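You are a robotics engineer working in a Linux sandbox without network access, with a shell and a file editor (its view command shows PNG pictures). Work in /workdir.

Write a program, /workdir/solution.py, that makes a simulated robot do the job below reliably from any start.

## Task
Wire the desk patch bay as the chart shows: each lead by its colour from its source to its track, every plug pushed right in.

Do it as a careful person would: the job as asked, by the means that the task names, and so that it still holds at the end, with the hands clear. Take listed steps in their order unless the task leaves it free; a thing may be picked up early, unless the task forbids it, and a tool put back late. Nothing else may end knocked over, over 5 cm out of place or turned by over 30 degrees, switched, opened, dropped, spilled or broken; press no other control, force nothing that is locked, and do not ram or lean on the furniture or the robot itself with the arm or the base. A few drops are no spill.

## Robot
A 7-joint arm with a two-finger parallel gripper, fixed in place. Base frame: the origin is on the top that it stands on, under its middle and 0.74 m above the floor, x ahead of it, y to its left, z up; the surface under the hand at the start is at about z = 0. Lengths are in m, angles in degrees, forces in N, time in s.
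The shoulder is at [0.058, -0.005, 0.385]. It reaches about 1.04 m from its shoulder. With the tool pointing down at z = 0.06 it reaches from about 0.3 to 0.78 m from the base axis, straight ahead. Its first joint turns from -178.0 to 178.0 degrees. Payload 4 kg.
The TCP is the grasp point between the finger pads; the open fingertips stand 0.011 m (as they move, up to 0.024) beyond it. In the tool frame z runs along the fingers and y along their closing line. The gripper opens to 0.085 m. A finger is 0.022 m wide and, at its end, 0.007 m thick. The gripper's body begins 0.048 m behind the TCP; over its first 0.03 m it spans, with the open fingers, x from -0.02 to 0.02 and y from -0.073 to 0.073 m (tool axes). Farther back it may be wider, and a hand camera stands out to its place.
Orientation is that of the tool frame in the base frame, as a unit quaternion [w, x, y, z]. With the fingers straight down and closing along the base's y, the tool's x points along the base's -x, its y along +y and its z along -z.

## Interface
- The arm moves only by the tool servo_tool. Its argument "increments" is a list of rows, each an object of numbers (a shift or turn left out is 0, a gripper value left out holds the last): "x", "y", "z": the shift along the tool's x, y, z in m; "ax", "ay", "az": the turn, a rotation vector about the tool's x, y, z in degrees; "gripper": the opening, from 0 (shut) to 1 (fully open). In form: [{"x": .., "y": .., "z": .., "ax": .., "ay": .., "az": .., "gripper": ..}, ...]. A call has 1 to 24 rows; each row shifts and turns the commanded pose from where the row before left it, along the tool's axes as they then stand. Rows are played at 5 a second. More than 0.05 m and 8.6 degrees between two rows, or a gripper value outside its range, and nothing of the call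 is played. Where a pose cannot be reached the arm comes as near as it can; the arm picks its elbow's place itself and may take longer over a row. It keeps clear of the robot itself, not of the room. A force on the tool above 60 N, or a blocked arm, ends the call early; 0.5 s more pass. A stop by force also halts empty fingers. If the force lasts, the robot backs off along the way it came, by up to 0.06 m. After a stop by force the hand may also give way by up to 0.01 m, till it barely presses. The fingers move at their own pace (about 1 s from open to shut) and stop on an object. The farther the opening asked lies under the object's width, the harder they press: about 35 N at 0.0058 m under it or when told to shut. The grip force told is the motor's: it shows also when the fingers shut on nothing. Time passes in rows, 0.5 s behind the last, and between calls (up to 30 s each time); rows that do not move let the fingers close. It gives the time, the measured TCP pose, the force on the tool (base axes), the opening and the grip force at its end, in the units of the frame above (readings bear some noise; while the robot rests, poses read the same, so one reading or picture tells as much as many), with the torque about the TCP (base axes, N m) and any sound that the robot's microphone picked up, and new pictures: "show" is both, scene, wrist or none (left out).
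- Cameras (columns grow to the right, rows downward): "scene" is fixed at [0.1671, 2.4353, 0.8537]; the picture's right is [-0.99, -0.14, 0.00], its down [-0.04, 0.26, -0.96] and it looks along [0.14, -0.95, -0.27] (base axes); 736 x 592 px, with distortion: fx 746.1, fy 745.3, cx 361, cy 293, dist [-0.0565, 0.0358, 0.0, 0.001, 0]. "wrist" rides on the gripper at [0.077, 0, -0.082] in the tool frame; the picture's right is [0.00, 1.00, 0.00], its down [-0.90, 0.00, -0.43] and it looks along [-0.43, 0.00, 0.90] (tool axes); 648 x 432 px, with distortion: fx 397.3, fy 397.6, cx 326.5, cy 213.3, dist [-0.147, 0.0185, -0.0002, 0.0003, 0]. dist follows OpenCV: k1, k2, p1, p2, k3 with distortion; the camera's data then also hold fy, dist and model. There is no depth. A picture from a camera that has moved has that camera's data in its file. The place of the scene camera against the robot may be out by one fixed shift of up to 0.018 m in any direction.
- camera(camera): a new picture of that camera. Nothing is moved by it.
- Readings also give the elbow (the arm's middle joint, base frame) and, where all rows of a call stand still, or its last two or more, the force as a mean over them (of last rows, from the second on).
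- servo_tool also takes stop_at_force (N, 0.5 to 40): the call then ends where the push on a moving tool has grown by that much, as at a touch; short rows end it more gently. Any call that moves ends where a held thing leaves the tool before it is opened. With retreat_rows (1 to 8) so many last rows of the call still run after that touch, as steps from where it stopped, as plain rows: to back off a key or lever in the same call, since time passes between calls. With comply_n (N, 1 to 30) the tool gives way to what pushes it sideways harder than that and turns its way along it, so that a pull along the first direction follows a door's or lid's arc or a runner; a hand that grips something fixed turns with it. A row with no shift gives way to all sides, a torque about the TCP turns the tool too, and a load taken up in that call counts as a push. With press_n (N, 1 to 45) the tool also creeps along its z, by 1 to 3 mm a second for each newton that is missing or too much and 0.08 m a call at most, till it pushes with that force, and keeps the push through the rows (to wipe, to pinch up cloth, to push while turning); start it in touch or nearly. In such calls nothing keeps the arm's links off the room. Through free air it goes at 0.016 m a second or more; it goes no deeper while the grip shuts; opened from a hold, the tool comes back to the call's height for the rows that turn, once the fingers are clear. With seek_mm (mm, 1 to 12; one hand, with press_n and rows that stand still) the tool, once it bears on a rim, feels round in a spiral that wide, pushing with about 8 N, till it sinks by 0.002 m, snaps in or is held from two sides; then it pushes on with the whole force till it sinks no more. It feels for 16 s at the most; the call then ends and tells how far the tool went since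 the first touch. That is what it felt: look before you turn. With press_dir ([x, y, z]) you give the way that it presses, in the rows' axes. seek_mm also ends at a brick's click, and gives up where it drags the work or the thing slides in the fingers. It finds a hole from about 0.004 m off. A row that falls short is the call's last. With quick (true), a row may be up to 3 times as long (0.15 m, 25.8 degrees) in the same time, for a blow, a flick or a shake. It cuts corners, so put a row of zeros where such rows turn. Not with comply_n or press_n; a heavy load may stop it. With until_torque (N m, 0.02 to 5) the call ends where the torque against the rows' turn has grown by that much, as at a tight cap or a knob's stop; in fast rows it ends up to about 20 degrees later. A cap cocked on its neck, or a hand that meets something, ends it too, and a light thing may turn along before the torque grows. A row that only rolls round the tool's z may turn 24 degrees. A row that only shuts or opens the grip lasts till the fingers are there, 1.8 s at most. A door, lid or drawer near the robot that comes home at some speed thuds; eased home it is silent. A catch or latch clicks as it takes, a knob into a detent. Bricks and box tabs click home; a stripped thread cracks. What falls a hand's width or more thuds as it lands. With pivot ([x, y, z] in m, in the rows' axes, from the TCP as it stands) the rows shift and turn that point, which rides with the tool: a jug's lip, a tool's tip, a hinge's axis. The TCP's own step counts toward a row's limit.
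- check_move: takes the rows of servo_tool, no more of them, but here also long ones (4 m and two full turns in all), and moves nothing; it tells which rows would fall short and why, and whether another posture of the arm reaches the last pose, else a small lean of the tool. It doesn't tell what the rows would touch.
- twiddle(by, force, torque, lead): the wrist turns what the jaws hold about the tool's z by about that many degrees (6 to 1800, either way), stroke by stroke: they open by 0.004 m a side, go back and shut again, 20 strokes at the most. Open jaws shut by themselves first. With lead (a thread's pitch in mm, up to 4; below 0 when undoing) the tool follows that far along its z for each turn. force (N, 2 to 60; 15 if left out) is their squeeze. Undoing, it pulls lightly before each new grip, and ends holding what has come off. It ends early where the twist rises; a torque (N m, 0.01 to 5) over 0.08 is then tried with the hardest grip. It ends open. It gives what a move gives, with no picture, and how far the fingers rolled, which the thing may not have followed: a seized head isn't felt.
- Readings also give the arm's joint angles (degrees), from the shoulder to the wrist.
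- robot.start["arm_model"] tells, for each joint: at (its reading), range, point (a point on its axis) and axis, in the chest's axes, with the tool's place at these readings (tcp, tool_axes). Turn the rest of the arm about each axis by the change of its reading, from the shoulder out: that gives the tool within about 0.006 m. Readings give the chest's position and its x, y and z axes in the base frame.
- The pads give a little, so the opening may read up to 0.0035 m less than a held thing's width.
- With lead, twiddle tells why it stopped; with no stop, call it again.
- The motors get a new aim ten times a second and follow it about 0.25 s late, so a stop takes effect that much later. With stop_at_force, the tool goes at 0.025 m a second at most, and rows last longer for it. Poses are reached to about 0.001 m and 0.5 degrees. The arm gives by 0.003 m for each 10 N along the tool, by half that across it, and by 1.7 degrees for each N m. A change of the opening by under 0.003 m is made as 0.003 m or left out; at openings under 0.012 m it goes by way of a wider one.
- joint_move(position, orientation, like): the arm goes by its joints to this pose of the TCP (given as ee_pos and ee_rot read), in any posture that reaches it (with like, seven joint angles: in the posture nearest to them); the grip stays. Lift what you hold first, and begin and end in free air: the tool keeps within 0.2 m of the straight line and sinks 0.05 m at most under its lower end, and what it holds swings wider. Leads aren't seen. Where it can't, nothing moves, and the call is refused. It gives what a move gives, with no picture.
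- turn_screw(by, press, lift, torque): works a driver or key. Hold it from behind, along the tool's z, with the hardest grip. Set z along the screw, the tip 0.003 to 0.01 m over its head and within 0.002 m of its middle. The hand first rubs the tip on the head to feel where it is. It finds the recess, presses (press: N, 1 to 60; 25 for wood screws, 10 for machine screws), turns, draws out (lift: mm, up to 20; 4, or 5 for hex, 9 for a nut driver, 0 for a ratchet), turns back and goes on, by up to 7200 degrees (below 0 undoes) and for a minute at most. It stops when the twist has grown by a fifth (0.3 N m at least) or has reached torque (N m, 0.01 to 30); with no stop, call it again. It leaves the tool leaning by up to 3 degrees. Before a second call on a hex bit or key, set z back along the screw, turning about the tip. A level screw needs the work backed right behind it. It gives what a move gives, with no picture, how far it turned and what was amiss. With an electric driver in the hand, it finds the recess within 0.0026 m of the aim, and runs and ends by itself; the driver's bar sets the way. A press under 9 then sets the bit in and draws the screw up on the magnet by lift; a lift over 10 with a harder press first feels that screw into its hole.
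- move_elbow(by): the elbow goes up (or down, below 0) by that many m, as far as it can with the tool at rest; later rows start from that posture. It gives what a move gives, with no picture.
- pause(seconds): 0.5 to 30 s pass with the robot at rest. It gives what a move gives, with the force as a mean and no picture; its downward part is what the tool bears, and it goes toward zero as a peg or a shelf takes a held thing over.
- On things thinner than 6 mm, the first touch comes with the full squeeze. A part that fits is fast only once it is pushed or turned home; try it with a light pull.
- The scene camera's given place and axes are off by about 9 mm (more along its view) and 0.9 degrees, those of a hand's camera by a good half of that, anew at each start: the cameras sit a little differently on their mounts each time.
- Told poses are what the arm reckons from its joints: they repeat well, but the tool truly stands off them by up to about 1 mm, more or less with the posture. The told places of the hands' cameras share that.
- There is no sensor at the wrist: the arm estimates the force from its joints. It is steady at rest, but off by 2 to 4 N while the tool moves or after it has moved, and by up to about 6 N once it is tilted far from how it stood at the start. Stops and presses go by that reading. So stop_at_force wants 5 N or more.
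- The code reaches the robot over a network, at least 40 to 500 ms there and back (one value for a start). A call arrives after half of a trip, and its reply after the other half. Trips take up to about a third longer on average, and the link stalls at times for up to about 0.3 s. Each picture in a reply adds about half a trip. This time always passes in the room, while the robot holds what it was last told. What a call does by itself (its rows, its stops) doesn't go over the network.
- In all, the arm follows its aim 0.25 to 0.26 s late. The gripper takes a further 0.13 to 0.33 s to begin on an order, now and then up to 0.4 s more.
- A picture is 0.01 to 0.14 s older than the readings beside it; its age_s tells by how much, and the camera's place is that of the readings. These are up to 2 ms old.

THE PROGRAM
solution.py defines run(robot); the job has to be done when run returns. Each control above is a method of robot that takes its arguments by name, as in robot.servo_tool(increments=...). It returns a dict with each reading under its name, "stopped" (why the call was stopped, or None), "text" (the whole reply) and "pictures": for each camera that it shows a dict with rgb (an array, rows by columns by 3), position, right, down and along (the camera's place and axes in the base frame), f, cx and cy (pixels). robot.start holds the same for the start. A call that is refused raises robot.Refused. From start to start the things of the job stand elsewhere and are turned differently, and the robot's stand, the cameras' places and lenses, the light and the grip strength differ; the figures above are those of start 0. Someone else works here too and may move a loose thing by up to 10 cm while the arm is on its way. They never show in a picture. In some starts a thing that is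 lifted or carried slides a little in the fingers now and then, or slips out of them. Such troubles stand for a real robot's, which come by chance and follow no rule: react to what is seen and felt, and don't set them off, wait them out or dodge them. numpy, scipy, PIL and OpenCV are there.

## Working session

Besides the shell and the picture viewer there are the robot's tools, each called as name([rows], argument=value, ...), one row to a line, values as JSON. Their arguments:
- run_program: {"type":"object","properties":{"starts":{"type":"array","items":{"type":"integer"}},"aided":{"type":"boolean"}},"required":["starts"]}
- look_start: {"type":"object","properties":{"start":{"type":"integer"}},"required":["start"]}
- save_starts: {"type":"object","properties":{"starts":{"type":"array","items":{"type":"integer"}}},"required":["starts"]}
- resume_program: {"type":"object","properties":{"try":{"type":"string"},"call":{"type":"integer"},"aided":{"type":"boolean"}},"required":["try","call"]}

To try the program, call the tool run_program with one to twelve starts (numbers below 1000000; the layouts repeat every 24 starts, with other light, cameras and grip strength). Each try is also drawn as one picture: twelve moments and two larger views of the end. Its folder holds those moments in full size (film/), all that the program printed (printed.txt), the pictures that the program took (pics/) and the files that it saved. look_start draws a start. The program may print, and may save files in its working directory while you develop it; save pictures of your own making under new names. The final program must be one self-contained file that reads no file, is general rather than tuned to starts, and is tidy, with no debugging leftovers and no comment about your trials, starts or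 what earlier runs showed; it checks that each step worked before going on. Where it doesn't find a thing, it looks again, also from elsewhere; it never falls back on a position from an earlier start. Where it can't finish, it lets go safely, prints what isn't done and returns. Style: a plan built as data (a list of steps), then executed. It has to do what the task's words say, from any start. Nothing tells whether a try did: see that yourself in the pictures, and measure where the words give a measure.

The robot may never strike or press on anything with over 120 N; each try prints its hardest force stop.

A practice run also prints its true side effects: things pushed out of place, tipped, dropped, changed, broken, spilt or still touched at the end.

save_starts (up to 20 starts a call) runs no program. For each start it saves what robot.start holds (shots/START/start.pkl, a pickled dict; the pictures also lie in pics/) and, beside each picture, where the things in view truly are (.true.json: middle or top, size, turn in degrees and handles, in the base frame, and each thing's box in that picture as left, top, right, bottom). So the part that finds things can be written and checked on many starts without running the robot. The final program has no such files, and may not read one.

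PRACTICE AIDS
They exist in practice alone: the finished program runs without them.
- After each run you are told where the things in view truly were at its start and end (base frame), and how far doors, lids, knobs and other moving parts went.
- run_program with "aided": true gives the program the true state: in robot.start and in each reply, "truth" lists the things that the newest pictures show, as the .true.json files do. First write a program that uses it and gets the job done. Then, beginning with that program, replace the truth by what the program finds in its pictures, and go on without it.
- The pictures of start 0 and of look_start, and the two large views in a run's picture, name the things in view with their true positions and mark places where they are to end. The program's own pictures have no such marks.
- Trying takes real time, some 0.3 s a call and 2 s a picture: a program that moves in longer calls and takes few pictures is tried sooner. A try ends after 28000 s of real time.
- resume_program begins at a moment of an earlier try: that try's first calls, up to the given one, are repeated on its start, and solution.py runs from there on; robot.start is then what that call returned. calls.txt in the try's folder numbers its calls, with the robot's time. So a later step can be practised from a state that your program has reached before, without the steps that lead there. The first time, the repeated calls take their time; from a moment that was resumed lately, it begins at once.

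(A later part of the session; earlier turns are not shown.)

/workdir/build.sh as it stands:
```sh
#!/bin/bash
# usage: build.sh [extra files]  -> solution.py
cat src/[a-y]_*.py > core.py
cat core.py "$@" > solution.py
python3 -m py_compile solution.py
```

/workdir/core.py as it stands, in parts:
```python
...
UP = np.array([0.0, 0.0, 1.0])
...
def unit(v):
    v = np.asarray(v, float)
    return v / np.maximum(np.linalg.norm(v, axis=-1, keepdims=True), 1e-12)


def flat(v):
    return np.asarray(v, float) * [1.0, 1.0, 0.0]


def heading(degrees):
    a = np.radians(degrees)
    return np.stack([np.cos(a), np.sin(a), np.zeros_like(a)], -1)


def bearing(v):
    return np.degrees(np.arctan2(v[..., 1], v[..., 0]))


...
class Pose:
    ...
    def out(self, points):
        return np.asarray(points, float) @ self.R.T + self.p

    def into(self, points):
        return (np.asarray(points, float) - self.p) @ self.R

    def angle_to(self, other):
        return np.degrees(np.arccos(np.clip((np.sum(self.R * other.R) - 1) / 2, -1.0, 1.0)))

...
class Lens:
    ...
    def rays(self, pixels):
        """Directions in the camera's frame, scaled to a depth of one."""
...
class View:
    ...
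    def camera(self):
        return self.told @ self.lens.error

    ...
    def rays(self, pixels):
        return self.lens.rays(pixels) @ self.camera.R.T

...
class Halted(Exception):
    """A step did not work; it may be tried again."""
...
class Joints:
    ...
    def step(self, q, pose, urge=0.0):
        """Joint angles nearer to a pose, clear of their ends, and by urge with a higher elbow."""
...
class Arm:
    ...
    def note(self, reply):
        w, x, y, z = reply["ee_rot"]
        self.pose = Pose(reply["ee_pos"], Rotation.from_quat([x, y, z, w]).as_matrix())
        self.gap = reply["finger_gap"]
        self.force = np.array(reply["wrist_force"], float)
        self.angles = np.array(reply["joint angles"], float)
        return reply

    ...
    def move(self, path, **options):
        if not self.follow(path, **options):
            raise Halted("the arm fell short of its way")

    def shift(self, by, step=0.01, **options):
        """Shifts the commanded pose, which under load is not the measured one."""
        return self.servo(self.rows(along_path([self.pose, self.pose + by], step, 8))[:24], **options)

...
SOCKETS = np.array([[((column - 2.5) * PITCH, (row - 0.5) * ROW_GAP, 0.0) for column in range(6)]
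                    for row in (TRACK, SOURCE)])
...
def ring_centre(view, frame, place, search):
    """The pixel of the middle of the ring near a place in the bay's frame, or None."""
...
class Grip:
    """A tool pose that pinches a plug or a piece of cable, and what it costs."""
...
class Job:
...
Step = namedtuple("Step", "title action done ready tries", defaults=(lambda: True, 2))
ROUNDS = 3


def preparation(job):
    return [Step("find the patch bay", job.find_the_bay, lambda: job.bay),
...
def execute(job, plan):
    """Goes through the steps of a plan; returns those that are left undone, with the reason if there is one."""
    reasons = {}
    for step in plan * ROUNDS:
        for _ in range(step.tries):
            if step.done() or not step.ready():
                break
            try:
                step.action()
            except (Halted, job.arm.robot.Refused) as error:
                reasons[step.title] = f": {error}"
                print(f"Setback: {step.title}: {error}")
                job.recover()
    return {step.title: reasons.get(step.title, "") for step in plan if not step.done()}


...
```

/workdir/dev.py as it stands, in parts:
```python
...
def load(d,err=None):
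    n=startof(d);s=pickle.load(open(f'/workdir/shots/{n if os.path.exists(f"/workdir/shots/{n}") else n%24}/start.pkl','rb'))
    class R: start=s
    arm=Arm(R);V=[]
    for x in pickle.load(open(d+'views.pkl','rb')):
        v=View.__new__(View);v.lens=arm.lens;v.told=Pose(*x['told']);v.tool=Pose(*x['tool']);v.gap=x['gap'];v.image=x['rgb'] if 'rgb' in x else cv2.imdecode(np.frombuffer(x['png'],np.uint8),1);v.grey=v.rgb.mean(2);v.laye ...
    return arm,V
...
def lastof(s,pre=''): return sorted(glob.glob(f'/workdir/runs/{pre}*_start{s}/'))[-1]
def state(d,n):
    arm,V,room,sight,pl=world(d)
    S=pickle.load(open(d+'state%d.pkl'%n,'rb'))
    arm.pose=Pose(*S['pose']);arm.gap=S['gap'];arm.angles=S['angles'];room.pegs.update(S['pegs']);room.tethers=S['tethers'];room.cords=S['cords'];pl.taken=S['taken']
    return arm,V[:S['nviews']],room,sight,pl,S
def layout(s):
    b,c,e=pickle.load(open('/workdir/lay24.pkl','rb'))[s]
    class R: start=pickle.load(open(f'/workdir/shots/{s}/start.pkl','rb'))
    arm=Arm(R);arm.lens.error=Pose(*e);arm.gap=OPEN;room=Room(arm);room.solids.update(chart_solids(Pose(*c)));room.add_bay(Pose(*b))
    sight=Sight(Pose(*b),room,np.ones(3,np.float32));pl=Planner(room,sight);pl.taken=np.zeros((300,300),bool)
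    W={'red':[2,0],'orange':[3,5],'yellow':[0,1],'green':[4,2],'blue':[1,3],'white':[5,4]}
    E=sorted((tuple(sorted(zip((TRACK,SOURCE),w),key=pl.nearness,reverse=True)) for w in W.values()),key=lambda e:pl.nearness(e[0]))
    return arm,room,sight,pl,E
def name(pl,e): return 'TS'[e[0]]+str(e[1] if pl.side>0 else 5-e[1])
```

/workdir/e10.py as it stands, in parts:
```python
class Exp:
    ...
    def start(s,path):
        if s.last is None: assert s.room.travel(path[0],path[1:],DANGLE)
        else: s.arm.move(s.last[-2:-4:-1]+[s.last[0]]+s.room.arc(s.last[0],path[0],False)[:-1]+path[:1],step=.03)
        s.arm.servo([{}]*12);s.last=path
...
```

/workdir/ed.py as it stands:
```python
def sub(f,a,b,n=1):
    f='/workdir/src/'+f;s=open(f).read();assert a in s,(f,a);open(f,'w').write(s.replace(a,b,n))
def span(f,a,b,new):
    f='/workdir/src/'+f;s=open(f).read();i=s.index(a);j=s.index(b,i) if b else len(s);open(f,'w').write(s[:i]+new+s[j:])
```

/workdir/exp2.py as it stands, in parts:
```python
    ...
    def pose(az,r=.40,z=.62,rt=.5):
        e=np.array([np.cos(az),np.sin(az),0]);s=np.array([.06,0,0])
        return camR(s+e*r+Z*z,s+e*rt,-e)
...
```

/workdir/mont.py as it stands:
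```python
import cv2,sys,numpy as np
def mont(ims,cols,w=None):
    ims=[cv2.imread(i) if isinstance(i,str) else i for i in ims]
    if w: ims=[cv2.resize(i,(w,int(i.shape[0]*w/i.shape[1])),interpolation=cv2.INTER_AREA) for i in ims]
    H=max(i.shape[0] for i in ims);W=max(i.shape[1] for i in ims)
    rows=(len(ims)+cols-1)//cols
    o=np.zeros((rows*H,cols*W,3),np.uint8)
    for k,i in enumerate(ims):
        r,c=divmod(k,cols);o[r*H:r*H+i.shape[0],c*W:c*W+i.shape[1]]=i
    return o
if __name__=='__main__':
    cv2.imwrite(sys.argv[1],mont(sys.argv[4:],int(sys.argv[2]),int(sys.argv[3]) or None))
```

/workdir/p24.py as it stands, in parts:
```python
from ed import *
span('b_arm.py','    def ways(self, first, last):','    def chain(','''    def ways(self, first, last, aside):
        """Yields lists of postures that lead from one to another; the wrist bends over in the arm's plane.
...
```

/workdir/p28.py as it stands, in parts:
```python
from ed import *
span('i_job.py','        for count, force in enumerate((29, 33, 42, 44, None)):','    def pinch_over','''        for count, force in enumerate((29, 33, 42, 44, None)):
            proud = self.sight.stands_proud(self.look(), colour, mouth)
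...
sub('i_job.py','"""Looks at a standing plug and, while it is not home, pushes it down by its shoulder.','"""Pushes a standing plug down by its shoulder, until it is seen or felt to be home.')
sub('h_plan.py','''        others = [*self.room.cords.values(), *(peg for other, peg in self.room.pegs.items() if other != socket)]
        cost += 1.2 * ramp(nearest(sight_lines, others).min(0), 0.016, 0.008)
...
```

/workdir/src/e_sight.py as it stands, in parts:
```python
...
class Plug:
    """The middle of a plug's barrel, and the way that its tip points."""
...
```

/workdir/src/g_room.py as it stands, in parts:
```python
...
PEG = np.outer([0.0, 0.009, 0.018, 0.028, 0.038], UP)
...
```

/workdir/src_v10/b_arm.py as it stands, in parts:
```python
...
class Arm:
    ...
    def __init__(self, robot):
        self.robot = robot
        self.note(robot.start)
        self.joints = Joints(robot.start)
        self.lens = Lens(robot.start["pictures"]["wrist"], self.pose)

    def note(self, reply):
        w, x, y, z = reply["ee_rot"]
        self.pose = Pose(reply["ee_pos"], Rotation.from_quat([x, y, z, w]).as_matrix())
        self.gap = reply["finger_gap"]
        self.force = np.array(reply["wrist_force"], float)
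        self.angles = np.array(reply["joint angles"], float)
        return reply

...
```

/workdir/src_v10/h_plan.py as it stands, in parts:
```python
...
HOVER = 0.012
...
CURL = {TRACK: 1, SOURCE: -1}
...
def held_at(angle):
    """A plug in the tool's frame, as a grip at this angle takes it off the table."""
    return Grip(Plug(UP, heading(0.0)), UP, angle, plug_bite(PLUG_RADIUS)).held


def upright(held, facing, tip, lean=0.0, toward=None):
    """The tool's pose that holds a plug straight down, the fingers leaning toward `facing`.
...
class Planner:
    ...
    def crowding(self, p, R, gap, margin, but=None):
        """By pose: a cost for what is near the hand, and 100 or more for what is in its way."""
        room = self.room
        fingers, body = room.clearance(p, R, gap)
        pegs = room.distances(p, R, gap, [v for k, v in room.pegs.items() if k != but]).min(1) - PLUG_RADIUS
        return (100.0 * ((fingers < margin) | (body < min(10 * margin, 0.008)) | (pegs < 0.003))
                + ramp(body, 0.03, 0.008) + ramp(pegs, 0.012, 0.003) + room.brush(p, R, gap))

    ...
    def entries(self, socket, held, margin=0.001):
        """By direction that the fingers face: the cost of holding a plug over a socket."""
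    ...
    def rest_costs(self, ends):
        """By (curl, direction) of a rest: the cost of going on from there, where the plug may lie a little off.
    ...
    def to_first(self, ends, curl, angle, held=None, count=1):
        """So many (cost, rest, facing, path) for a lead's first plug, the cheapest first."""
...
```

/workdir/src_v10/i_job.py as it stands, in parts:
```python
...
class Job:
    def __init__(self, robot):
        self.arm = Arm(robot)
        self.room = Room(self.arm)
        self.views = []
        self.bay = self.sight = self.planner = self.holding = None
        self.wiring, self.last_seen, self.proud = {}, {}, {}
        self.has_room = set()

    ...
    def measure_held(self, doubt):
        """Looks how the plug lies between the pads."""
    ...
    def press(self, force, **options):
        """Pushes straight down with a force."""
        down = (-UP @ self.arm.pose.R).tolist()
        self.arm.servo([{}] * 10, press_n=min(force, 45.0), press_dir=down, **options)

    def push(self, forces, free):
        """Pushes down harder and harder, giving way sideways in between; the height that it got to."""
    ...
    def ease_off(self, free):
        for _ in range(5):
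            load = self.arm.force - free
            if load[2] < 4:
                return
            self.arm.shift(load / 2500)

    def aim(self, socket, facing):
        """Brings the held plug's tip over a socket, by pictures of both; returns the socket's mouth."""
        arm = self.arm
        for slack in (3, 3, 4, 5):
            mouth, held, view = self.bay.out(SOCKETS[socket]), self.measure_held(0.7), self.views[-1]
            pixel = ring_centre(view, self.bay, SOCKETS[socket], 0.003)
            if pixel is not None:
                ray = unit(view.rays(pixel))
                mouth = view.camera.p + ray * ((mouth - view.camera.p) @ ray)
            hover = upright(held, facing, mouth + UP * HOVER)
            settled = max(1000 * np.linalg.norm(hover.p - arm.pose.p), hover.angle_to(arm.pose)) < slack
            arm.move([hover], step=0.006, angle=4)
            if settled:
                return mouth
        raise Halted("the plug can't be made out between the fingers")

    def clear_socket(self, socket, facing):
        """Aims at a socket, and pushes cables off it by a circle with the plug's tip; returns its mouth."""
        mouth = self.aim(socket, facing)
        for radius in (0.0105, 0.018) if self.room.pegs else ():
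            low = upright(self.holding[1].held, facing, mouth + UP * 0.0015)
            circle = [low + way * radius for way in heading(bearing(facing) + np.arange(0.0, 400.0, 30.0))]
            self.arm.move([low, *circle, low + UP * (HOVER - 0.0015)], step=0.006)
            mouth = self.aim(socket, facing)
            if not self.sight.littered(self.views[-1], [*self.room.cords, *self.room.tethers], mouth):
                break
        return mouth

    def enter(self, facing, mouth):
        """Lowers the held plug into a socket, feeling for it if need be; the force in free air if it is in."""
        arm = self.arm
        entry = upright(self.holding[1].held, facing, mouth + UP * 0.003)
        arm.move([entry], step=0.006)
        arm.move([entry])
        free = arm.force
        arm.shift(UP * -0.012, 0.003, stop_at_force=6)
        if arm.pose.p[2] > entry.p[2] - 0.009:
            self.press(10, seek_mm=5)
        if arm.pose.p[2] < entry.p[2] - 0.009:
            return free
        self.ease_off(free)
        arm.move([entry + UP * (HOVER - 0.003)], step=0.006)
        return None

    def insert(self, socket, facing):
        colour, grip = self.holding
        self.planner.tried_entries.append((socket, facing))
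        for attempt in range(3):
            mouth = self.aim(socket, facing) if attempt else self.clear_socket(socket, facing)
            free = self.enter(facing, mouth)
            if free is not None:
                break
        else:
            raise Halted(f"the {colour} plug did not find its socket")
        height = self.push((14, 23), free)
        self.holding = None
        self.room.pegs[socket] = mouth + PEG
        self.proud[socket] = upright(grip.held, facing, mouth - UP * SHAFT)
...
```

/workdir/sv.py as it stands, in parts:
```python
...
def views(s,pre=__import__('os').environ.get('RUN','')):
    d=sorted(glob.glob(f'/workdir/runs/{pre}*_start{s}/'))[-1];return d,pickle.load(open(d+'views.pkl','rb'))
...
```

```bash
cd /workdir && cat > p30.py <<'EOF'
from ed import *
sub('h_plan.py','''        return (100.0 * ((fingers < margin) | (body < min(10 * margin, 0.008)) | (pegs < 0.003))
''','''        return (100.0 * ((fingers < margin) | (body < min(10 * margin, 0.008)) | (pegs < min(10 * margin, 0.003)))
''')
span('i_job.py','    def aim(self','    def clear_socket','''    def aim(self, socket, facing):
        """Brings the held plug's tip over a socket, by pictures of both; returns the socket's mouth.

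        Where the pictures keep differing a little, it goes by the mean of the last two.
        """
        arm, grip = self.arm, self.holding[1]
        for slack, last in ((3, False), (3, False), (4, False), (8, True)):
            before, held = grip.held, self.measure_held(0.7)
            mouth, view = self.bay.out(SOCKETS[socket]), self.views[-1]
            pixel = ring_centre(view, self.bay, SOCKETS[socket], 0.003)
            if pixel is not None:
                ray = unit(view.rays(pixel))
                mouth = view.camera.p + ray * ((mouth - view.camera.p) @ ray)
            hover = upright(held, facing, mouth + UP * HOVER)
            settled = max(1000 * np.linalg.norm(hover.p - arm.pose.p), hover.angle_to(arm.pose)) < slack
            if last:
                grip.held = Plug((before.middle + held.middle) / 2, before.way + held.way)
            arm.move([upright(grip.held, facing, mouth + UP * HOVER)], step=0.006, angle=4)
            if settled:
                return mouth
        raise Halted("the plug can't be made out between the fingers")

''')
span('i_job.py','    def enter(self','        self.holding = None\n        self.room.pegs[socket]','''    def enter(self, facing, mouth):
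        """Pushes the held plug into a socket, feeling for it if need be; the height that it got to, or None."""
        arm = self.arm
        entry = upright(self.holding[1].held, facing, mouth + UP * 0.003)
        arm.move([entry], step=0.006)
        arm.move([entry])
        free = arm.force
        arm.shift(UP * -0.012, 0.003, stop_at_force=6)
        if arm.pose.p[2] > entry.p[2] - 0.009:
            self.press(10, seek_mm=5)
        if arm.pose.p[2] < entry.p[2] - 0.009:
            height = self.push((14, 23), free)
            if np.linalg.norm(flat(arm.pose.p - entry.p)) < 0.011:
                return height
        self.ease_off(free)
        arm.move([arm.pose + UP * (entry.p[2] - arm.pose.p[2]), entry + UP * (HOVER - 0.003)], step=0.006)
        return None

    def insert(self, socket, facing):
        colour, grip = self.holding
        self.planner.tried_entries.append((socket, facing))
        for attempt in range(3):
            mouth = self.aim(socket, facing) if attempt else self.clear_socket(socket, facing)
            height = self.enter(facing, mouth)
            if height is not None:
                break
        else:
            raise Halted(f"the {colour} plug did not find its socket")
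''')
EOF
python3 p30.py && ./build.sh && sed -n '/def aim(self, socket/,/def push_home/p' src/i_job.py | tail -32
cat > t78.py <<'EOF'
from dev import *
import sys
for L in map(int,sys.argv[1:]):
    arm,room,sight,pl,E=layout(L)
    print('layout',L,'bay',pl.bay.p,bearing(pl.bay.R[:,0]),'side',pl.side,'shoulder in bay',pl.bay.into(arm.joints.shoulder))
    for e in E:
        t=time.time();pl.known.clear()
        o=[]
        for s in e:
            for a in (30,40,55):
                en=pl.entries(s,held_at(a));ok=[k for k,v in en.items() if v<30]
                o.append('%s a%d: %d best %d/%.1f'%(name(pl,s),a,len(ok),min(en,key=en.get),min(en.values())))
        rc=pl.rest_costs(e)
        f=pl.to_first(e,CURL[e[0][0]],40)
        print(' | '.join(o),'\n   rests',{k:round(float(v),1) for k,v in rc.items()},'first',[round(float(x[0]),1) for x in f],flush=True)
        for s in e: room.pegs[s]=pl.mouth(s)+PEG
EOF
timeout 550 python3 t78.py 11
```

```text
        entry = upright(self.holding[1].held, facing, mouth + UP * 0.003)
        arm.move([entry], step=0.006)
        arm.move([entry])
        free = arm.force
        arm.shift(UP * -0.012, 0.003, stop_at_force=6)
        if arm.pose.p[2] > entry.p[2] - 0.009:
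            self.press(10, seek_mm=5)
        if arm.pose.p[2] < entry.p[2] - 0.009:
            height = self.push((14, 23), free)
            if np.linalg.norm(flat(arm.pose.p - entry.p)) < 0.011:
                return height
        self.ease_off(free)
        arm.move([arm.pose + UP * (entry.p[2] - arm.pose.p[2]), entry + UP * (HOVER - 0.003)], step=0.006)
        return None

    def insert(self, socket, facing):
        colour, grip = self.holding
        self.planner.tried_entries.append((socket, facing))
        for attempt in range(3):
            mouth = self.aim(socket, facing) if attempt else self.clear_socket(socket, facing)
            height = self.enter(facing, mouth)
            if height is not None:
                break
        else:
            raise Halted(f"the {colour} plug did not find its socket")
        self.holding = None
        self.room.pegs[socket] = mouth + PEG
        self.proud[socket] = upright(grip.held, facing, mouth - UP * SHAFT)
        self.planner.tried_rests.clear()
        self.push_home(colour, socket, height - self.proud[socket].p[2] - 0.001)

    def push_home(self, colour, socket, least=0.0):
layout 11 bay [0.3109 0.1791 0.045 ] -89.88397348446948 side 1.0 shoulder in bay [ 0.1787 -0.2513  0.3398]
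S1 a30: 58 best 0/0.0 | S1 a40: 56 best 0/0.0 | S1 a55: 28 best 0/0.3 | T0 a30: 57 best 0/0.0 | T0 a40: 55 best 0/0.0 | T0 a55: 42 best 0/0.2 
   rests {(-1, 278): 4.2, (-1, 268): 2.2, (-1, 288): 13.3, (-1, 258): 2.4} first [2.2]
T2 a30: 48 best 0/0.0 | T2 a40: 48 best 5/0.0 | T2 a55: 4 best 60/0.3 | S0 a30: 58 best 0/0.0 | S0 a40: 42 best 0/0.0 | S0 a55: 12 best 10/0.3 
   rests {(1, 245): 27.6, (1, 235): 19.4, (1, 255): 35.2, (1, 265): 35.6, (1, 275): 36.4, (1, 225): 4.8} first [1.2]
S3 a30: 51 best 0/0.0 | S3 a40: 42 best 40/0.0 | S3 a55: 6 best 220/0.3 | T1 a30: 34 best 260/0.0 | T1 a40: 19 best 80/0.2 | T1 a55: 3 best 75/0.6 
   rests {(-1, 278): 19.9, (-1, 268): 5.4, (-1, 288): 13.5, (-1, 258): 4.5} first [21.8]
T4 a30: 42 best 0/0.0 | T4 a40: 36 best 20/0.0 | T4 a55: 10 best 195/0.3 | S2 a30: 36 best 260/0.0 | S2 a40: 20 best 260/0.0 | S2 a55: 0 best 230/101.3 
   rests {(1, 245): 35.0, (1, 235): 35.2, (1, 255): 35.2, (1, 265): 35.6, (1, 275): 36.4, (1, 225): 35.6} first []
S5 a30: 47 best 0/0.0 | S5 a40: 39 best 180/0.0 | S5 a55: 19 best 180/0.2 | T3 a30: 27 best 260/0.0 | T3 a40: 11 best 285/0.5 | T3 a55: 0 best 40/101.4 
   rests {(-1, 278): 29.9, (-1, 268): 25.2, (-1, 288): 35.2, (-1, 258): 30.5} first [25.0]
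T5 a30: 35 best 240/0.0 | T5 a40: 19 best 200/0.0 | T5 a55: 9 best 180/0.2 | S4 a30: 32 best 260/0.0 | S4 a40: 14 best 260/0.0 | S4 a55: 1 best 180/2.8 
   rests {(1, 245): 35.0, (1, 235): 35.2, (1, 255): 35.2, (1, 265): 35.6, (1, 275): 36.4, (1, 225): 35.6, (-1, 278): 37.0, (-1, 268): 37.2, (-1, 288): 37.2, (-1, 258): 37.6} first []
```

View /workdir/shots/11/pics/000_scene.png

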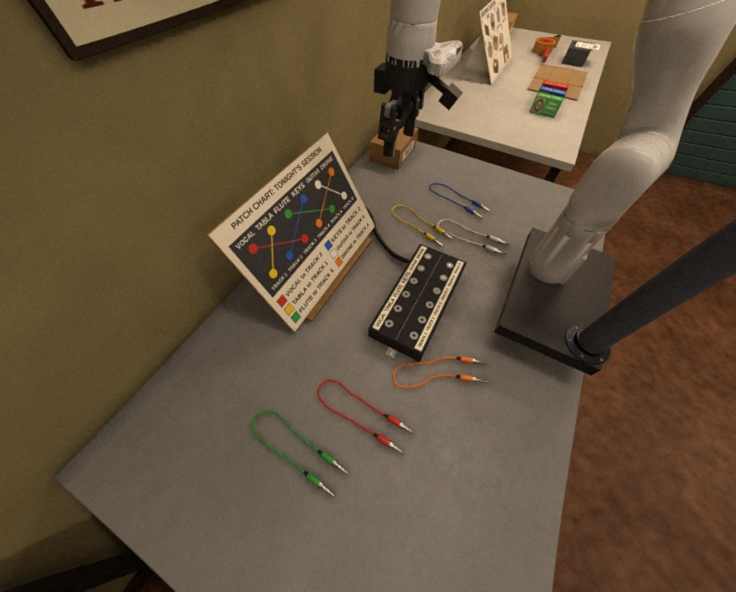

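```bash
cd /workdir && ls -l --time-style=full-iso runs/049_start*/printed.txt runs/049_start*/solution.py | awk '{print $7,$9}'; cp -r src src_v11; ./build.sh; cmp core.py solution.py; wc solution.py; awk 'length>120' solution.py | wc -l; grep -n "open(\|pickle\|print(" solution.py; cat > t79.py <<'EOF'
# dry run of aim/enter/insert/push_home against a stub arm
from dev import *
d=lastof(48,'049');arm,V,room,sight,pl,S=state(d,268)
job=Job.__new__(Job);job.arm,job.room,job.sight,job.planner,job.bay=arm,room,sight,pl,pl.bay;job.views=[];job.proud={}
g=Grip(Plug(UP,heading(0.)),UP,35,.0059);g.held=Plug([-0.0005,0,0.0216],[0.58,0.01,0.81]);job.holding=('yellow',g)
ks=iter([56,57,58,59])
def look():
    v=V[next(ks)];arm.pose=v.tool;job.views.append(v);return v
job.look=look;arm.move=lambda path,**k:print('move',path[-1].p)
print(job.aim((0,0),unit([-0.004,-1,0])),g.held.middle,g.held.way)
arm.force=np.zeros(3);print(job.enter.__doc__)
EOF
timeout 300 python3 t79.py
```

```text
14:22:55.088388231 runs/049_start48/printed.txt
14:00:56.649592036 runs/049_start48/solution.py
14:22:08.748248143 runs/049_start49/printed.txt
14:00:56.869266323 runs/049_start49/solution.py
14:01:05.096825113 runs/049_start50/printed.txt
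14:01:04.614919671 runs/049_start50/solution.py
14:01:05.702216686 runs/049_start51/printed.txt
14:01:05.226616285 runs/049_start51/solution.py
14:40:12.123364669 runs/049_start52/printed.txt
14:00:56.868449243 runs/049_start52/solution.py
14:36:45.580997970 runs/049_start53/printed.txt
14:00:56.446579528 runs/049_start53/solution.py
  2322  14155 119038 solution.py
0
2311:                print(f"Setback: {step.title}: {error}")
2322:        print(f"Not done: {title}{reason}")
move [ 0.6002 -0.1632  0.1225]
move [ 0.6002 -0.1651  0.1229]
move [ 0.6004 -0.1612  0.1219]
move [ 0.6001 -0.1622  0.1226]
[ 0.5996 -0.178   0.0449] [-0.0013 -0.0002  0.0234] [0.6339 0.0119 0.7734]
Pushes the held plug into a socket, feeling for it if need be; the height that it got to, or None.
```

```bash
cd /workdir && cat > p31.py <<'EOF'
from ed import *
sub('b_arm.py','''        self.gap = reply["finger_gap"]
''','''        self.time, self.gap = reply["time_s"], reply["finger_gap"]
''')
sub('i_job.py','''ROUNDS = 3
''','''ROUNDS = 3
# The robot's time in seconds after which nothing is tried any more.
PATIENCE = 6000.0
''')
sub('i_job.py','''            if step.done() or not step.ready():
''','''            if step.done() or not step.ready() or job.arm.time > PATIENCE:
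''')
EOF
python3 p31.py && ./build.sh && rm -r src_v11 && cp -r src src_v11 && python3 - <<'P'
import pickle,sys
sys.path.insert(0,'/workdir')
import core
s=pickle.load(open('/workdir/shots/6/start.pkl','rb'));print([k for k in s])
class R: start=s
print(core.Job(R).arm.time)
P
grep -n "self.note(" src/*.py; tail -48 solution.py
```

```text
['stopped', 'text', 'time_s', 'ee_pos', 'ee_rot', 'wrist_force', 'ft_torque', 'finger_gap', 'grip_force', 'joint angles', 'elbow', 'chest position', 'chest axes', 'pictures', 'arm_model']
0.0
src/b_arm.py:222:        self.note(robot.start)
src/b_arm.py:244:        return self.note(self.robot.servo_tool(increments=rows, **options))
src/b_arm.py:258:                self.note(self.robot.move_elbow(by=float(rise)))
ROUNDS = 3
# The robot's time in seconds after which nothing is tried any more.
PATIENCE = 6000.0


def preparation(job):
    return [Step("find the patch bay", job.find_the_bay, lambda: job.bay),
            Step("read the chart", job.read_the_chart, lambda: job.wiring, lambda: job.bay),
            Step("measure the sockets", job.measure_the_bay, lambda: job.planner, lambda: job.wiring),
            Step("look over the leads", job.survey_the_table, lambda: job.last_seen, lambda: job.planner)]


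def lead_steps(job, colour):
    def has(count):
        return lambda: job.plugged(colour) >= count

    mend = Step(f"push the {colour} plugs home", partial(job.mend, colour), lambda: not job.unseated(colour))
    return [Step(f"make room for the {colour} lead", partial(job.make_room, colour), lambda: colour in job.has_room
                 or job.plugged(colour)),
            Step(f"put in the first {colour} plug", partial(job.first_end, colour), has(1), tries=5),
            mend,
            Step(f"put in the second {colour} plug", partial(job.second_end, colour), has(2), has(1), 6),
            mend]


def execute(job, plan):
    """Goes through the steps of a plan; returns those that are left undone, with the reason if there is one."""
    reasons = {}
    for step in plan * ROUNDS:
        for _ in range(step.tries):
            if step.done() or not step.ready() or job.arm.time > PATIENCE:
                break
            try:
                step.action()
            except (Halted, job.arm.robot.Refused) as error:
                reasons[step.title] = f": {error}"
                print(f"Setback: {step.title}: {error}")
                job.recover()
    return {step.title: reasons.get(step.title, "") for step in plan if not step.done()}


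def run(robot):
    job = Job(robot)
    undone = execute(job, preparation(job))
    if job.planner:
        undone = execute(job, [step for colour in job.order() for step in lead_steps(job, colour)])
    for title, reason in undone.items():
        print(f"Not done: {title}{reason}")
```

```bash
cd /workdir && cat > p32.py <<'EOF'
from ed import *
sub('b_arm.py','''        self.time, self.gap = reply["time_s"], reply["finger_gap"]
''','''        self.gap = reply["finger_gap"]
''')
sub('b_arm.py','''        self.robot = robot
''','''        self.robot, self.time = robot, robot.start["time_s"]
''')
sub('b_arm.py','''        return self.note(self.robot.servo_tool(increments=rows, **options))
''','''        reply = self.robot.servo_tool(increments=rows, **options)
        self.time = reply["time_s"]
        return self.note(reply)
''')
EOF
python3 p32.py && ./build.sh && rm -r src_v11 && cp -r src src_v11 && cp solution.py final_v11.py && md5sum solution.py
```

```text
8e66bfd2d97339a5bc1c6908d150a520  solution.py
```

run_program(starts=[54,55,56,57,58,60])

```text
start 54: the program ran to its end; ended at 2316 s after 1261 calls; force stops 0; side effects: none; picture: runs/050_start54/film.png
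truly, at the start (base frame, m): red patch lead middle [0.884, -0.316, 0.003]; red plug middle [0.89, -0.198, 0.007], turned -171.0 degrees; red plug middle [0.845, -0.205, 0.006], turned -172.0 degrees; yellow patch lead middle [0.329, -0.101, 0.003]; yellow plug middle [0.325, 0.018, 0.006], turned -151.0 degrees; yellow plug middle [0.286, -0.003, 0.006], turned -151.0 degrees; green patch lead middle [0.912, -0.191, 0.003]; green plug middle [0.934, -0.094, 0.006], turned 154.0 degrees; green plug middle [0.894, -0.074, 0.006], turned 154.0 degrees; blue patch lead middle [0.147, -0.102, 0.003]; blue plug middle [0.174, 0.015, 0.006], turned -178.0 degrees; white patch lead middle [0.209, -0.196, 0.003]; white plug middle [0.224, -0.078, 0.006], turned -176.0 degrees; white plug middle [0.179, -0.082, 0.006], turned -176.0 degrees; orange patch lead middle [0.77, -0.119, 0.003]; orange plug middle [0.764, -0.001, 0.006], turned -166.0 degrees
truly, at the end (base frame, m): red patch lead middle [0.623, -0.154, 0.152]; red plug middle [0.554, -0.128, 0.052], turned -34.0 degrees; red plug middle [0.65, -0.192, 0.052], turned 26.0 degrees; yellow patch lead middle [0.665, -0.175, 0.128]; yellow plug middle [0.65, -0.128, 0.052], turned 139.0 degrees; yellow plug middle [0.602, -0.192, 0.052], turned -15.0 degrees; green patch lead middle [0.483, -0.14, 0.154]; green plug middle [0.458, -0.128, 0.052], turned -34.0 degrees; green plug middle [0.554, -0.192, 0.052], turned 43.0 degrees; blue patch lead middle [0.583, -0.15, 0.113]; blue plug middle [0.602, -0.128, 0.052], turned 124.0 degrees; blue plug middle [0.506, -0.192, 0.052], turned 18.0 degrees; white patch lead middle [0.463, -0.136, 0.153]; white plug middle [0.41, -0.128, 0.052], turned -60.0 degrees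; white plug middle [0.458, -0.192, 0.052], turned 44.0 degrees; orange patch lead middle [0.473, -0.148, 0.09]

start 55: the program ran to its end; ended at 5501 s after 2495 calls; force stops 0; side effects: none; picture: runs/050_start55/film.png
truly, at the start (base frame, m): red patch lead middle [0.625, 0.416, 0.003]; red plug middle [0.57, 0.52, 0.006], turned -141.0 degrees; red plug middle [0.535, 0.492, 0.006], turned -141.0 degrees; yellow patch lead middle [0.299, 0.085, 0.003]; yellow plug middle [0.22, 0.174, 0.006], turned -125.0 degrees; yellow plug middle [0.195, 0.137, 0.006], turned -125.0 degrees; green patch lead middle [0.801, 0.389, 0.003]; green plug middle [0.754, 0.498, 0.006], turned -145.0 degrees; green plug middle [0.717, 0.472, 0.006], turned -145.0 degrees; blue patch lead middle [0.267, -0.145, 0.005]; blue plug middle [0.162, -0.092, 0.007], turned -107.0 degrees; blue plug middle [0.149, -0.136, 0.007], turned -105.0 degrees; white patch lead middle [0.337, -0.109, 0.006]; white plug middle [0.277, -0.004, 0.007], turned -141.0 degrees; white plug middle [0.247, -0.037, 0.007], turned -140.0 degrees; orange patch lead middle [0.645, 0.317, 0.003]
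truly, at the end (base frame, m): red patch lead middle [0.54, 0.287, 0.132]; red plug middle [0.482, 0.231, 0.052], turned -6.0 degrees; red plug middle [0.595, 0.253, 0.052], turned 58.0 degrees; yellow patch lead middle [0.6, 0.28, 0.101]; yellow plug middle [0.55, 0.299, 0.052], turned -175.0 degrees; yellow plug middle [0.561, 0.22, 0.052], turned 29.0 degrees; green patch lead middle [0.459, 0.212, 0.152]; green plug middle [0.414, 0.163, 0.055], turned 2.0 degrees; green plug middle [0.527, 0.185, 0.052], turned 90.0 degrees; blue patch lead middle [0.485, 0.236, 0.097]; blue plug middle [0.516, 0.265, 0.052], turned -138.0 degrees; blue plug middle [0.494, 0.152, 0.052], turned 41.0 degrees; white patch lead middle [0.391, 0.206, 0.083]; white plug middle [0.431, 0.266, 0.007], turned 161.0 degrees; white plug middle [0.38, 0.129, 0.052], turned 121.0 degrees; orange patch lead middle [0.439, 0.163, 0.094]
Setback: put in the second white plug: the fingers came down on something
Setback: put in the second white plug: the second white plug can't be gripped
Setback: put in the second white plug: the second white plug can't be gripped
Setback: put in the second white plug: the second white plug can't be gripped
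Setback: put in the second white plug: the second white plug can't be gripped
Setback: put in the second white plug: the second white plug can't be gripped
Setback: put in the second white plug: the fingers shut to 9.7 mm
Setback: put in the second white plug: the white lead is not where it was
Setback: put in the second white plug: the fingers shut to 11.1 mm
Setback: put in the second white plug: the fingers shut to 0.0 mm
Setback: put in the second white plug: no loose white plug was found
Setback: put in the second white plug: no loose white plug was found
Setback: put in the second white plug: the white lead is not where it was
Setback: put in the second white plug: the second white plug can't be gripped
Setback: put in the second white plug: the fingers shut to 0.0 mm
Setback: put in the second white plug: the fingers shut to 0.0 mm
Setback: put in the second white plug: the white lead is not where it was
Setback: put in the second white plug: the white lead is not where it was
Not done: put in the second white plug: the white lead is not where it was

start 56: the program ran to its end; ended at 2792 s after 1449 calls; force stops 0; side effects: none; picture: runs/050_start56/film.png
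truly, at the start (base frame, m): red patch lead middle [0.713, 0.306, 0.003]; red plug middle [0.635, 0.395, 0.006], turned -128.0 degrees; red plug middle [0.608, 0.36, 0.006], turned -128.0 degrees; yellow patch lead middle [0.434, -0.222, 0.003]; yellow plug middle [0.362, -0.129, 0.007], turned -131.0 degrees; yellow plug middle [0.333, -0.162, 0.006], turned -132.0 degrees; green patch lead middle [0.905, 0.274, 0.003]; white patch lead middle [0.283, -0.065, 0.003]; orange patch lead middle [0.568, 0.224, 0.003]; orange plug middle [0.472, 0.281, 0.006], turned -121.0 degrees; orange plug middle [0.449, 0.243, 0.006], turned -121.0 degrees
truly, at the end (base frame, m): red patch lead middle [0.527, 0.14, 0.149]; red plug middle [0.482, 0.089, 0.052], turned 4.0 degrees; red plug middle [0.595, 0.112, 0.052], turned 79.0 degrees; yellow patch lead middle [0.581, 0.104, 0.107]; yellow plug middle [0.55, 0.157, 0.052], turned -179.0 degrees; yellow plug middle [0.561, 0.078, 0.052], turned 30.0 degrees; green patch lead middle [0.466, 0.069, 0.147]; green plug middle [0.415, 0.021, 0.052], turned 10.0 degrees; green plug middle [0.527, 0.044, 0.052], turned 129.0 degrees; blue patch lead middle [0.499, 0.083, 0.084]; blue plug middle [0.516, 0.123, 0.052], turned -180.0 degrees; blue plug middle [0.494, 0.01, 0.052], turned 68.0 degrees; white patch lead middle [0.416, 0.032, 0.12]; white plug middle [0.459, -0.024, 0.052], turned 1.0 degrees; white plug middle [0.38, -0.013, 0.052], turned -25.0 degrees; orange patch lead middle [0.44, 0.024, 0.094]
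Setback: put in the first blue plug: there is no way to the blue lead's first socket
Setback: put in the first blue plug: there is no way to the blue lead's first socket
Setback: put in the second green plug: the arm fell short of its way

start 57: the program ran to its end; ended at 2427 s after 1332 calls; force stops 0; side effects: none; picture: runs/050_start57/film.png
truly, at the start (base frame, m): red patch lead middle [0.255, 0.12, 0.003]; red plug middle [0.159, 0.051, 0.006], turned -43.0 degrees; red plug middle [0.192, 0.02, 0.006], turned -43.0 degrees; yellow patch lead middle [0.641, -0.231, 0.003]; yellow plug middle [0.54, -0.295, 0.006], turned -28.0 degrees; yellow plug middle [0.58, -0.316, 0.006], turned -28.0 degrees; green patch lead middle [0.345, 0.22, 0.003]; green plug middle [0.227, 0.23, 0.006], turned -84.0 degrees; green plug middle [0.232, 0.185, 0.006], turned -84.0 degrees; blue patch lead middle [0.62, -0.326, 0.003]; blue plug middle [0.562, -0.43, 0.006], turned -14.0 degrees; blue plug middle [0.606, -0.441, 0.006], turned -14.0 degrees; white patch lead middle [0.774, -0.292, 0.003]; white plug middle [0.685, -0.37, 0.006], turned -38.0 degrees; white plug middle [0.721, -0.397, 0.006], turned -38.0 degrees; orange patch lead middle [0.418, 0.094, 0.004]
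truly, at the end (base frame, m): red patch lead middle [0.459, -0.044, 0.09]; red plug middle [0.454, 0.03, 0.052], turned 139.0 degrees; red plug middle [0.476, -0.084, 0.052], turned 9.0 degrees; yellow patch lead middle [0.431, -0.054, 0.137]; yellow plug middle [0.488, -0.005, 0.052], turned 86.0 degrees; yellow plug middle [0.409, -0.016, 0.052], turned -156.0 degrees; green patch lead middle [0.553, -0.112, 0.15]; green plug middle [0.522, -0.038, 0.052], turned 152.0 degrees; green plug middle [0.544, -0.152, 0.052], turned -20.0 degrees; blue patch lead middle [0.507, -0.023, 0.141]; blue plug middle [0.556, -0.072, 0.052], turned 111.0 degrees; blue plug middle [0.443, -0.049, 0.052], turned -170.0 degrees; white patch lead middle [0.629, -0.159, 0.14]; white plug middle [0.59, -0.106, 0.052], turned 164.0 degrees; white plug middle [0.578, -0.185, 0.052], turned -13.0 degrees; orange patch lead middle [0.588, -0.105, 0.147]
Setback: put in the second white plug: the plug can't be made out between the fingers
Setback: put in the first orange plug: the orange lead is not where it was

start 58: the program ran to its end; ended at 2131 s after 1177 calls; force stops 0; side effects: none; picture: runs/050_start58/film.png
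truly, at the start (base frame, m): red patch lead middle [0.128, 0.365, 0.006]; red plug middle [0.131, 0.245, 0.007], turned 10.0 degrees; red plug middle [0.172, 0.257, 0.006], turned 12.0 degrees; yellow patch lead middle [0.719, 0.197, 0.003]; yellow plug middle [0.654, 0.098, 0.006], turned -22.0 degrees; yellow plug middle [0.696, 0.082, 0.006], turned -22.0 degrees; green patch lead middle [0.087, 0.395, 0.003]; green plug middle [0.011, 0.304, 0.006], turned -28.0 degrees; green plug middle [0.05, 0.284, 0.006], turned -29.0 degrees; blue patch lead middle [0.851, 0.184, 0.003]; blue plug middle [0.847, 0.065, 0.006], turned 13.0 degrees; blue plug middle [0.89, 0.075, 0.006], turned 13.0 degrees; white patch lead middle [0.792, 0.276, 0.003]; white plug middle [0.768, 0.161, 0.006], turned 0.0 degrees; white plug middle [0.813, 0.16, 0.006], turned 0.0 degrees; orange patch lead middle [0.292, 0.191, 0.003]
truly, at the end (base frame, m): red patch lead middle [0.415, 0.244, 0.106]; red plug middle [0.35, 0.292, 0.052], turned -173.0 degrees; red plug middle [0.446, 0.228, 0.052], turned 52.0 degrees; yellow patch lead middle [0.406, 0.228, 0.143]; yellow plug middle [0.398, 0.292, 0.052], turned 136.0 degrees; yellow plug middle [0.35, 0.228, 0.052], turned -111.0 degrees; green patch lead middle [0.519, 0.259, 0.15]; green plug middle [0.446, 0.292, 0.052], turned -163.0 degrees; green plug middle [0.542, 0.228, 0.052], turned 28.0 degrees; blue patch lead middle [0.462, 0.232, 0.154]; blue plug middle [0.494, 0.292, 0.052], turned 138.0 degrees; blue plug middle [0.398, 0.228, 0.052], turned -126.0 degrees; white patch lead middle [0.559, 0.273, 0.164]; white plug middle [0.542, 0.292, 0.052], turned -153.0 degrees; white plug middle [0.59, 0.228, 0.052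], turned 42.0 degrees; orange patch lead middle [0.554, 0.262, 0.147]

start 60: the program ran to its end; ended at 6248 s after 3138 calls; force stops 5, the hardest at 89 N; side effects: none; picture: runs/050_start60/film.png
truly, at the start (base frame, m): red patch lead middle [0.221, 0.698, 0.003]; red plug middle [0.106, 0.669, 0.006], turned -65.0 degrees; red plug middle [0.125, 0.628, 0.006], turned -65.0 degrees; yellow patch lead middle [0.308, 0.127, 0.005]; yellow plug middle [0.225, 0.209, 0.006], turned -125.0 degrees; yellow plug middle [0.203, 0.18, 0.007], turned -125.0 degrees; green patch lead middle [0.407, 0.769, 0.003]; green plug middle [0.29, 0.787, 0.006], turned -87.0 degrees; green plug middle [0.292, 0.741, 0.007], turned -87.0 degrees; blue patch lead middle [0.324, -0.09, 0.003]; blue plug middle [0.233, -0.014, 0.006], turned -119.0 degrees; blue plug middle [0.211, -0.054, 0.006], turned -119.0 degrees; white patch lead middle [0.269, 0.078, 0.003]; white plug middle [0.149, 0.086, 0.006], turned -84.0 degrees; white plug middle [0.159, 0.041, 0.006], turned -84.0 degrees; orange patch lead middle [0.219, 0.54, 0.003]
truly, at the end (base frame, m): red patch lead middle [0.273, 0.485, 0.119]; red plug middle [0.278, 0.404, 0.052], turned 39.0 degrees; red plug middle [0.342, 0.5, 0.052], turned 171.0 degrees; yellow patch lead middle [0.325, 0.501, 0.114]; yellow plug middle [0.278, 0.5, 0.052], turned -131.0 degrees; yellow plug middle [0.342, 0.452, 0.052], turned 74.0 degrees; green patch lead middle [0.34, 0.333, 0.123]; green plug middle [0.278, 0.308, 0.052], turned 55.0 degrees; green plug middle [0.342, 0.404, 0.052], turned 135.0 degrees; blue patch lead middle [0.259, 0.419, 0.102]; blue plug middle [0.278, 0.452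, 0.052], turned 29.0 degrees; blue plug middle [0.342, 0.356, 0.052], turned 68.0 degrees; white patch lead middle [0.277, 0.32, 0.133]; white plug middle [0.278, 0.26, 0.052], turned 20.0 degrees; white plug middle [0.342, 0.308, 0.052], turned 131.0 degrees; orange patch lead middle [0.253, 0.278, 0.063]
Setback: put in the second red plug: the socket is empty
Setback: put in the second red plug: there is no way to the red lead's second socket
Setback: put in the first blue plug: there is no way to the blue lead's first socket
Setback: put in the second blue plug: the socket is empty
Setback: put in the second blue plug: the fingers shut to 15.1 mm
Setback: put in the second blue plug: the fingers shut to 15.1 mm
Setback: put in the second blue plug: there is no way to the blue lead's second socket
Setback: put in the second blue plug: the second blue plug can't be gripped
Setback: put in the second blue plug: the fingers shut to 3.6 mm
Setback: put in the second orange plug: a move was stopped: stopped in row 1: the force on the tool passed its limit at 63 N (the readings are from after the stop); the commanded pose is now the measured one
Setback: put in the second orange plug: there is no way back to the orange plug's rest
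Setback: put in the second orange plug: the fingers shut to 0.0 mm
Setback: put in the second orange plug: the orange lead is not where it was
Setback: put in the second orange plug: the orange lead is not where it was
Setback: put in the second orange plug: a move was stopped: stopped in row 5: the force on the tool passed its limit at 69 N (the readings are from after the stop); the commanded pose is now the measured one
Setback: put in the second white plug: the fingers shut to 0.0 mm
Setback: put in the second blue plug: the fingers came down on something
Setback: put in the second blue plug: the fingers shut to 0.0 mm
Setback: put in the second orange plug: the orange lead is not where it was
Setback: put in the second orange plug: the orange lead is not where it was
Setback: put in the second orange plug: the second orange plug can't be gripped
Setback: put in the second orange plug: the second orange plug can't be gripped
Setback: put in the second orange plug: the second orange plug can't be gripped
Setback: put in the second orange plug: the second orange plug can't be gripped
Setback: put in the second orange plug: the second orange plug can't be gripped
Setback: put in the second orange plug: the second orange plug can't be gripped
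Not done: put in the second orange plug: the second orange plug can't be gripped
```

```bash
cd /workdir; ls runs/050_start55/pics | wc -l; ls runs/050_start55/pics | head -5; ls runs/050_start55/pics | tail -3; ls runs/050_start60/pics | wc -l; cat runs/050_start55/pics/$(ls runs/050_start55/pics | grep json | tail -1) | head -c 900; echo; grep -v "servo_tool$\|check_move$\|move_elbow$" runs/050_start55/calls.txt | head
```

```text
1002
000_scene.json
000_scene.png
000_wrist.json
000_wrist.png
010_wrist.json
995_wrist.png
999_wrist.json
999_wrist.png
1128
{"position": [0.3423, 0.2711, 0.1235], "right": [0.5683, 0.8227, 0.0047], "down": [0.268, -0.1905, 0.9444], "along": [0.7779, -0.5356, -0.3287], "f": 397.3, "cx": 326.5, "cy": 213.3, "fy": 397.6, "dist": [-0.147, 0.0185, -0.0002, 0.0003, 0], "model": "radial", "age_s": 0.013}
```

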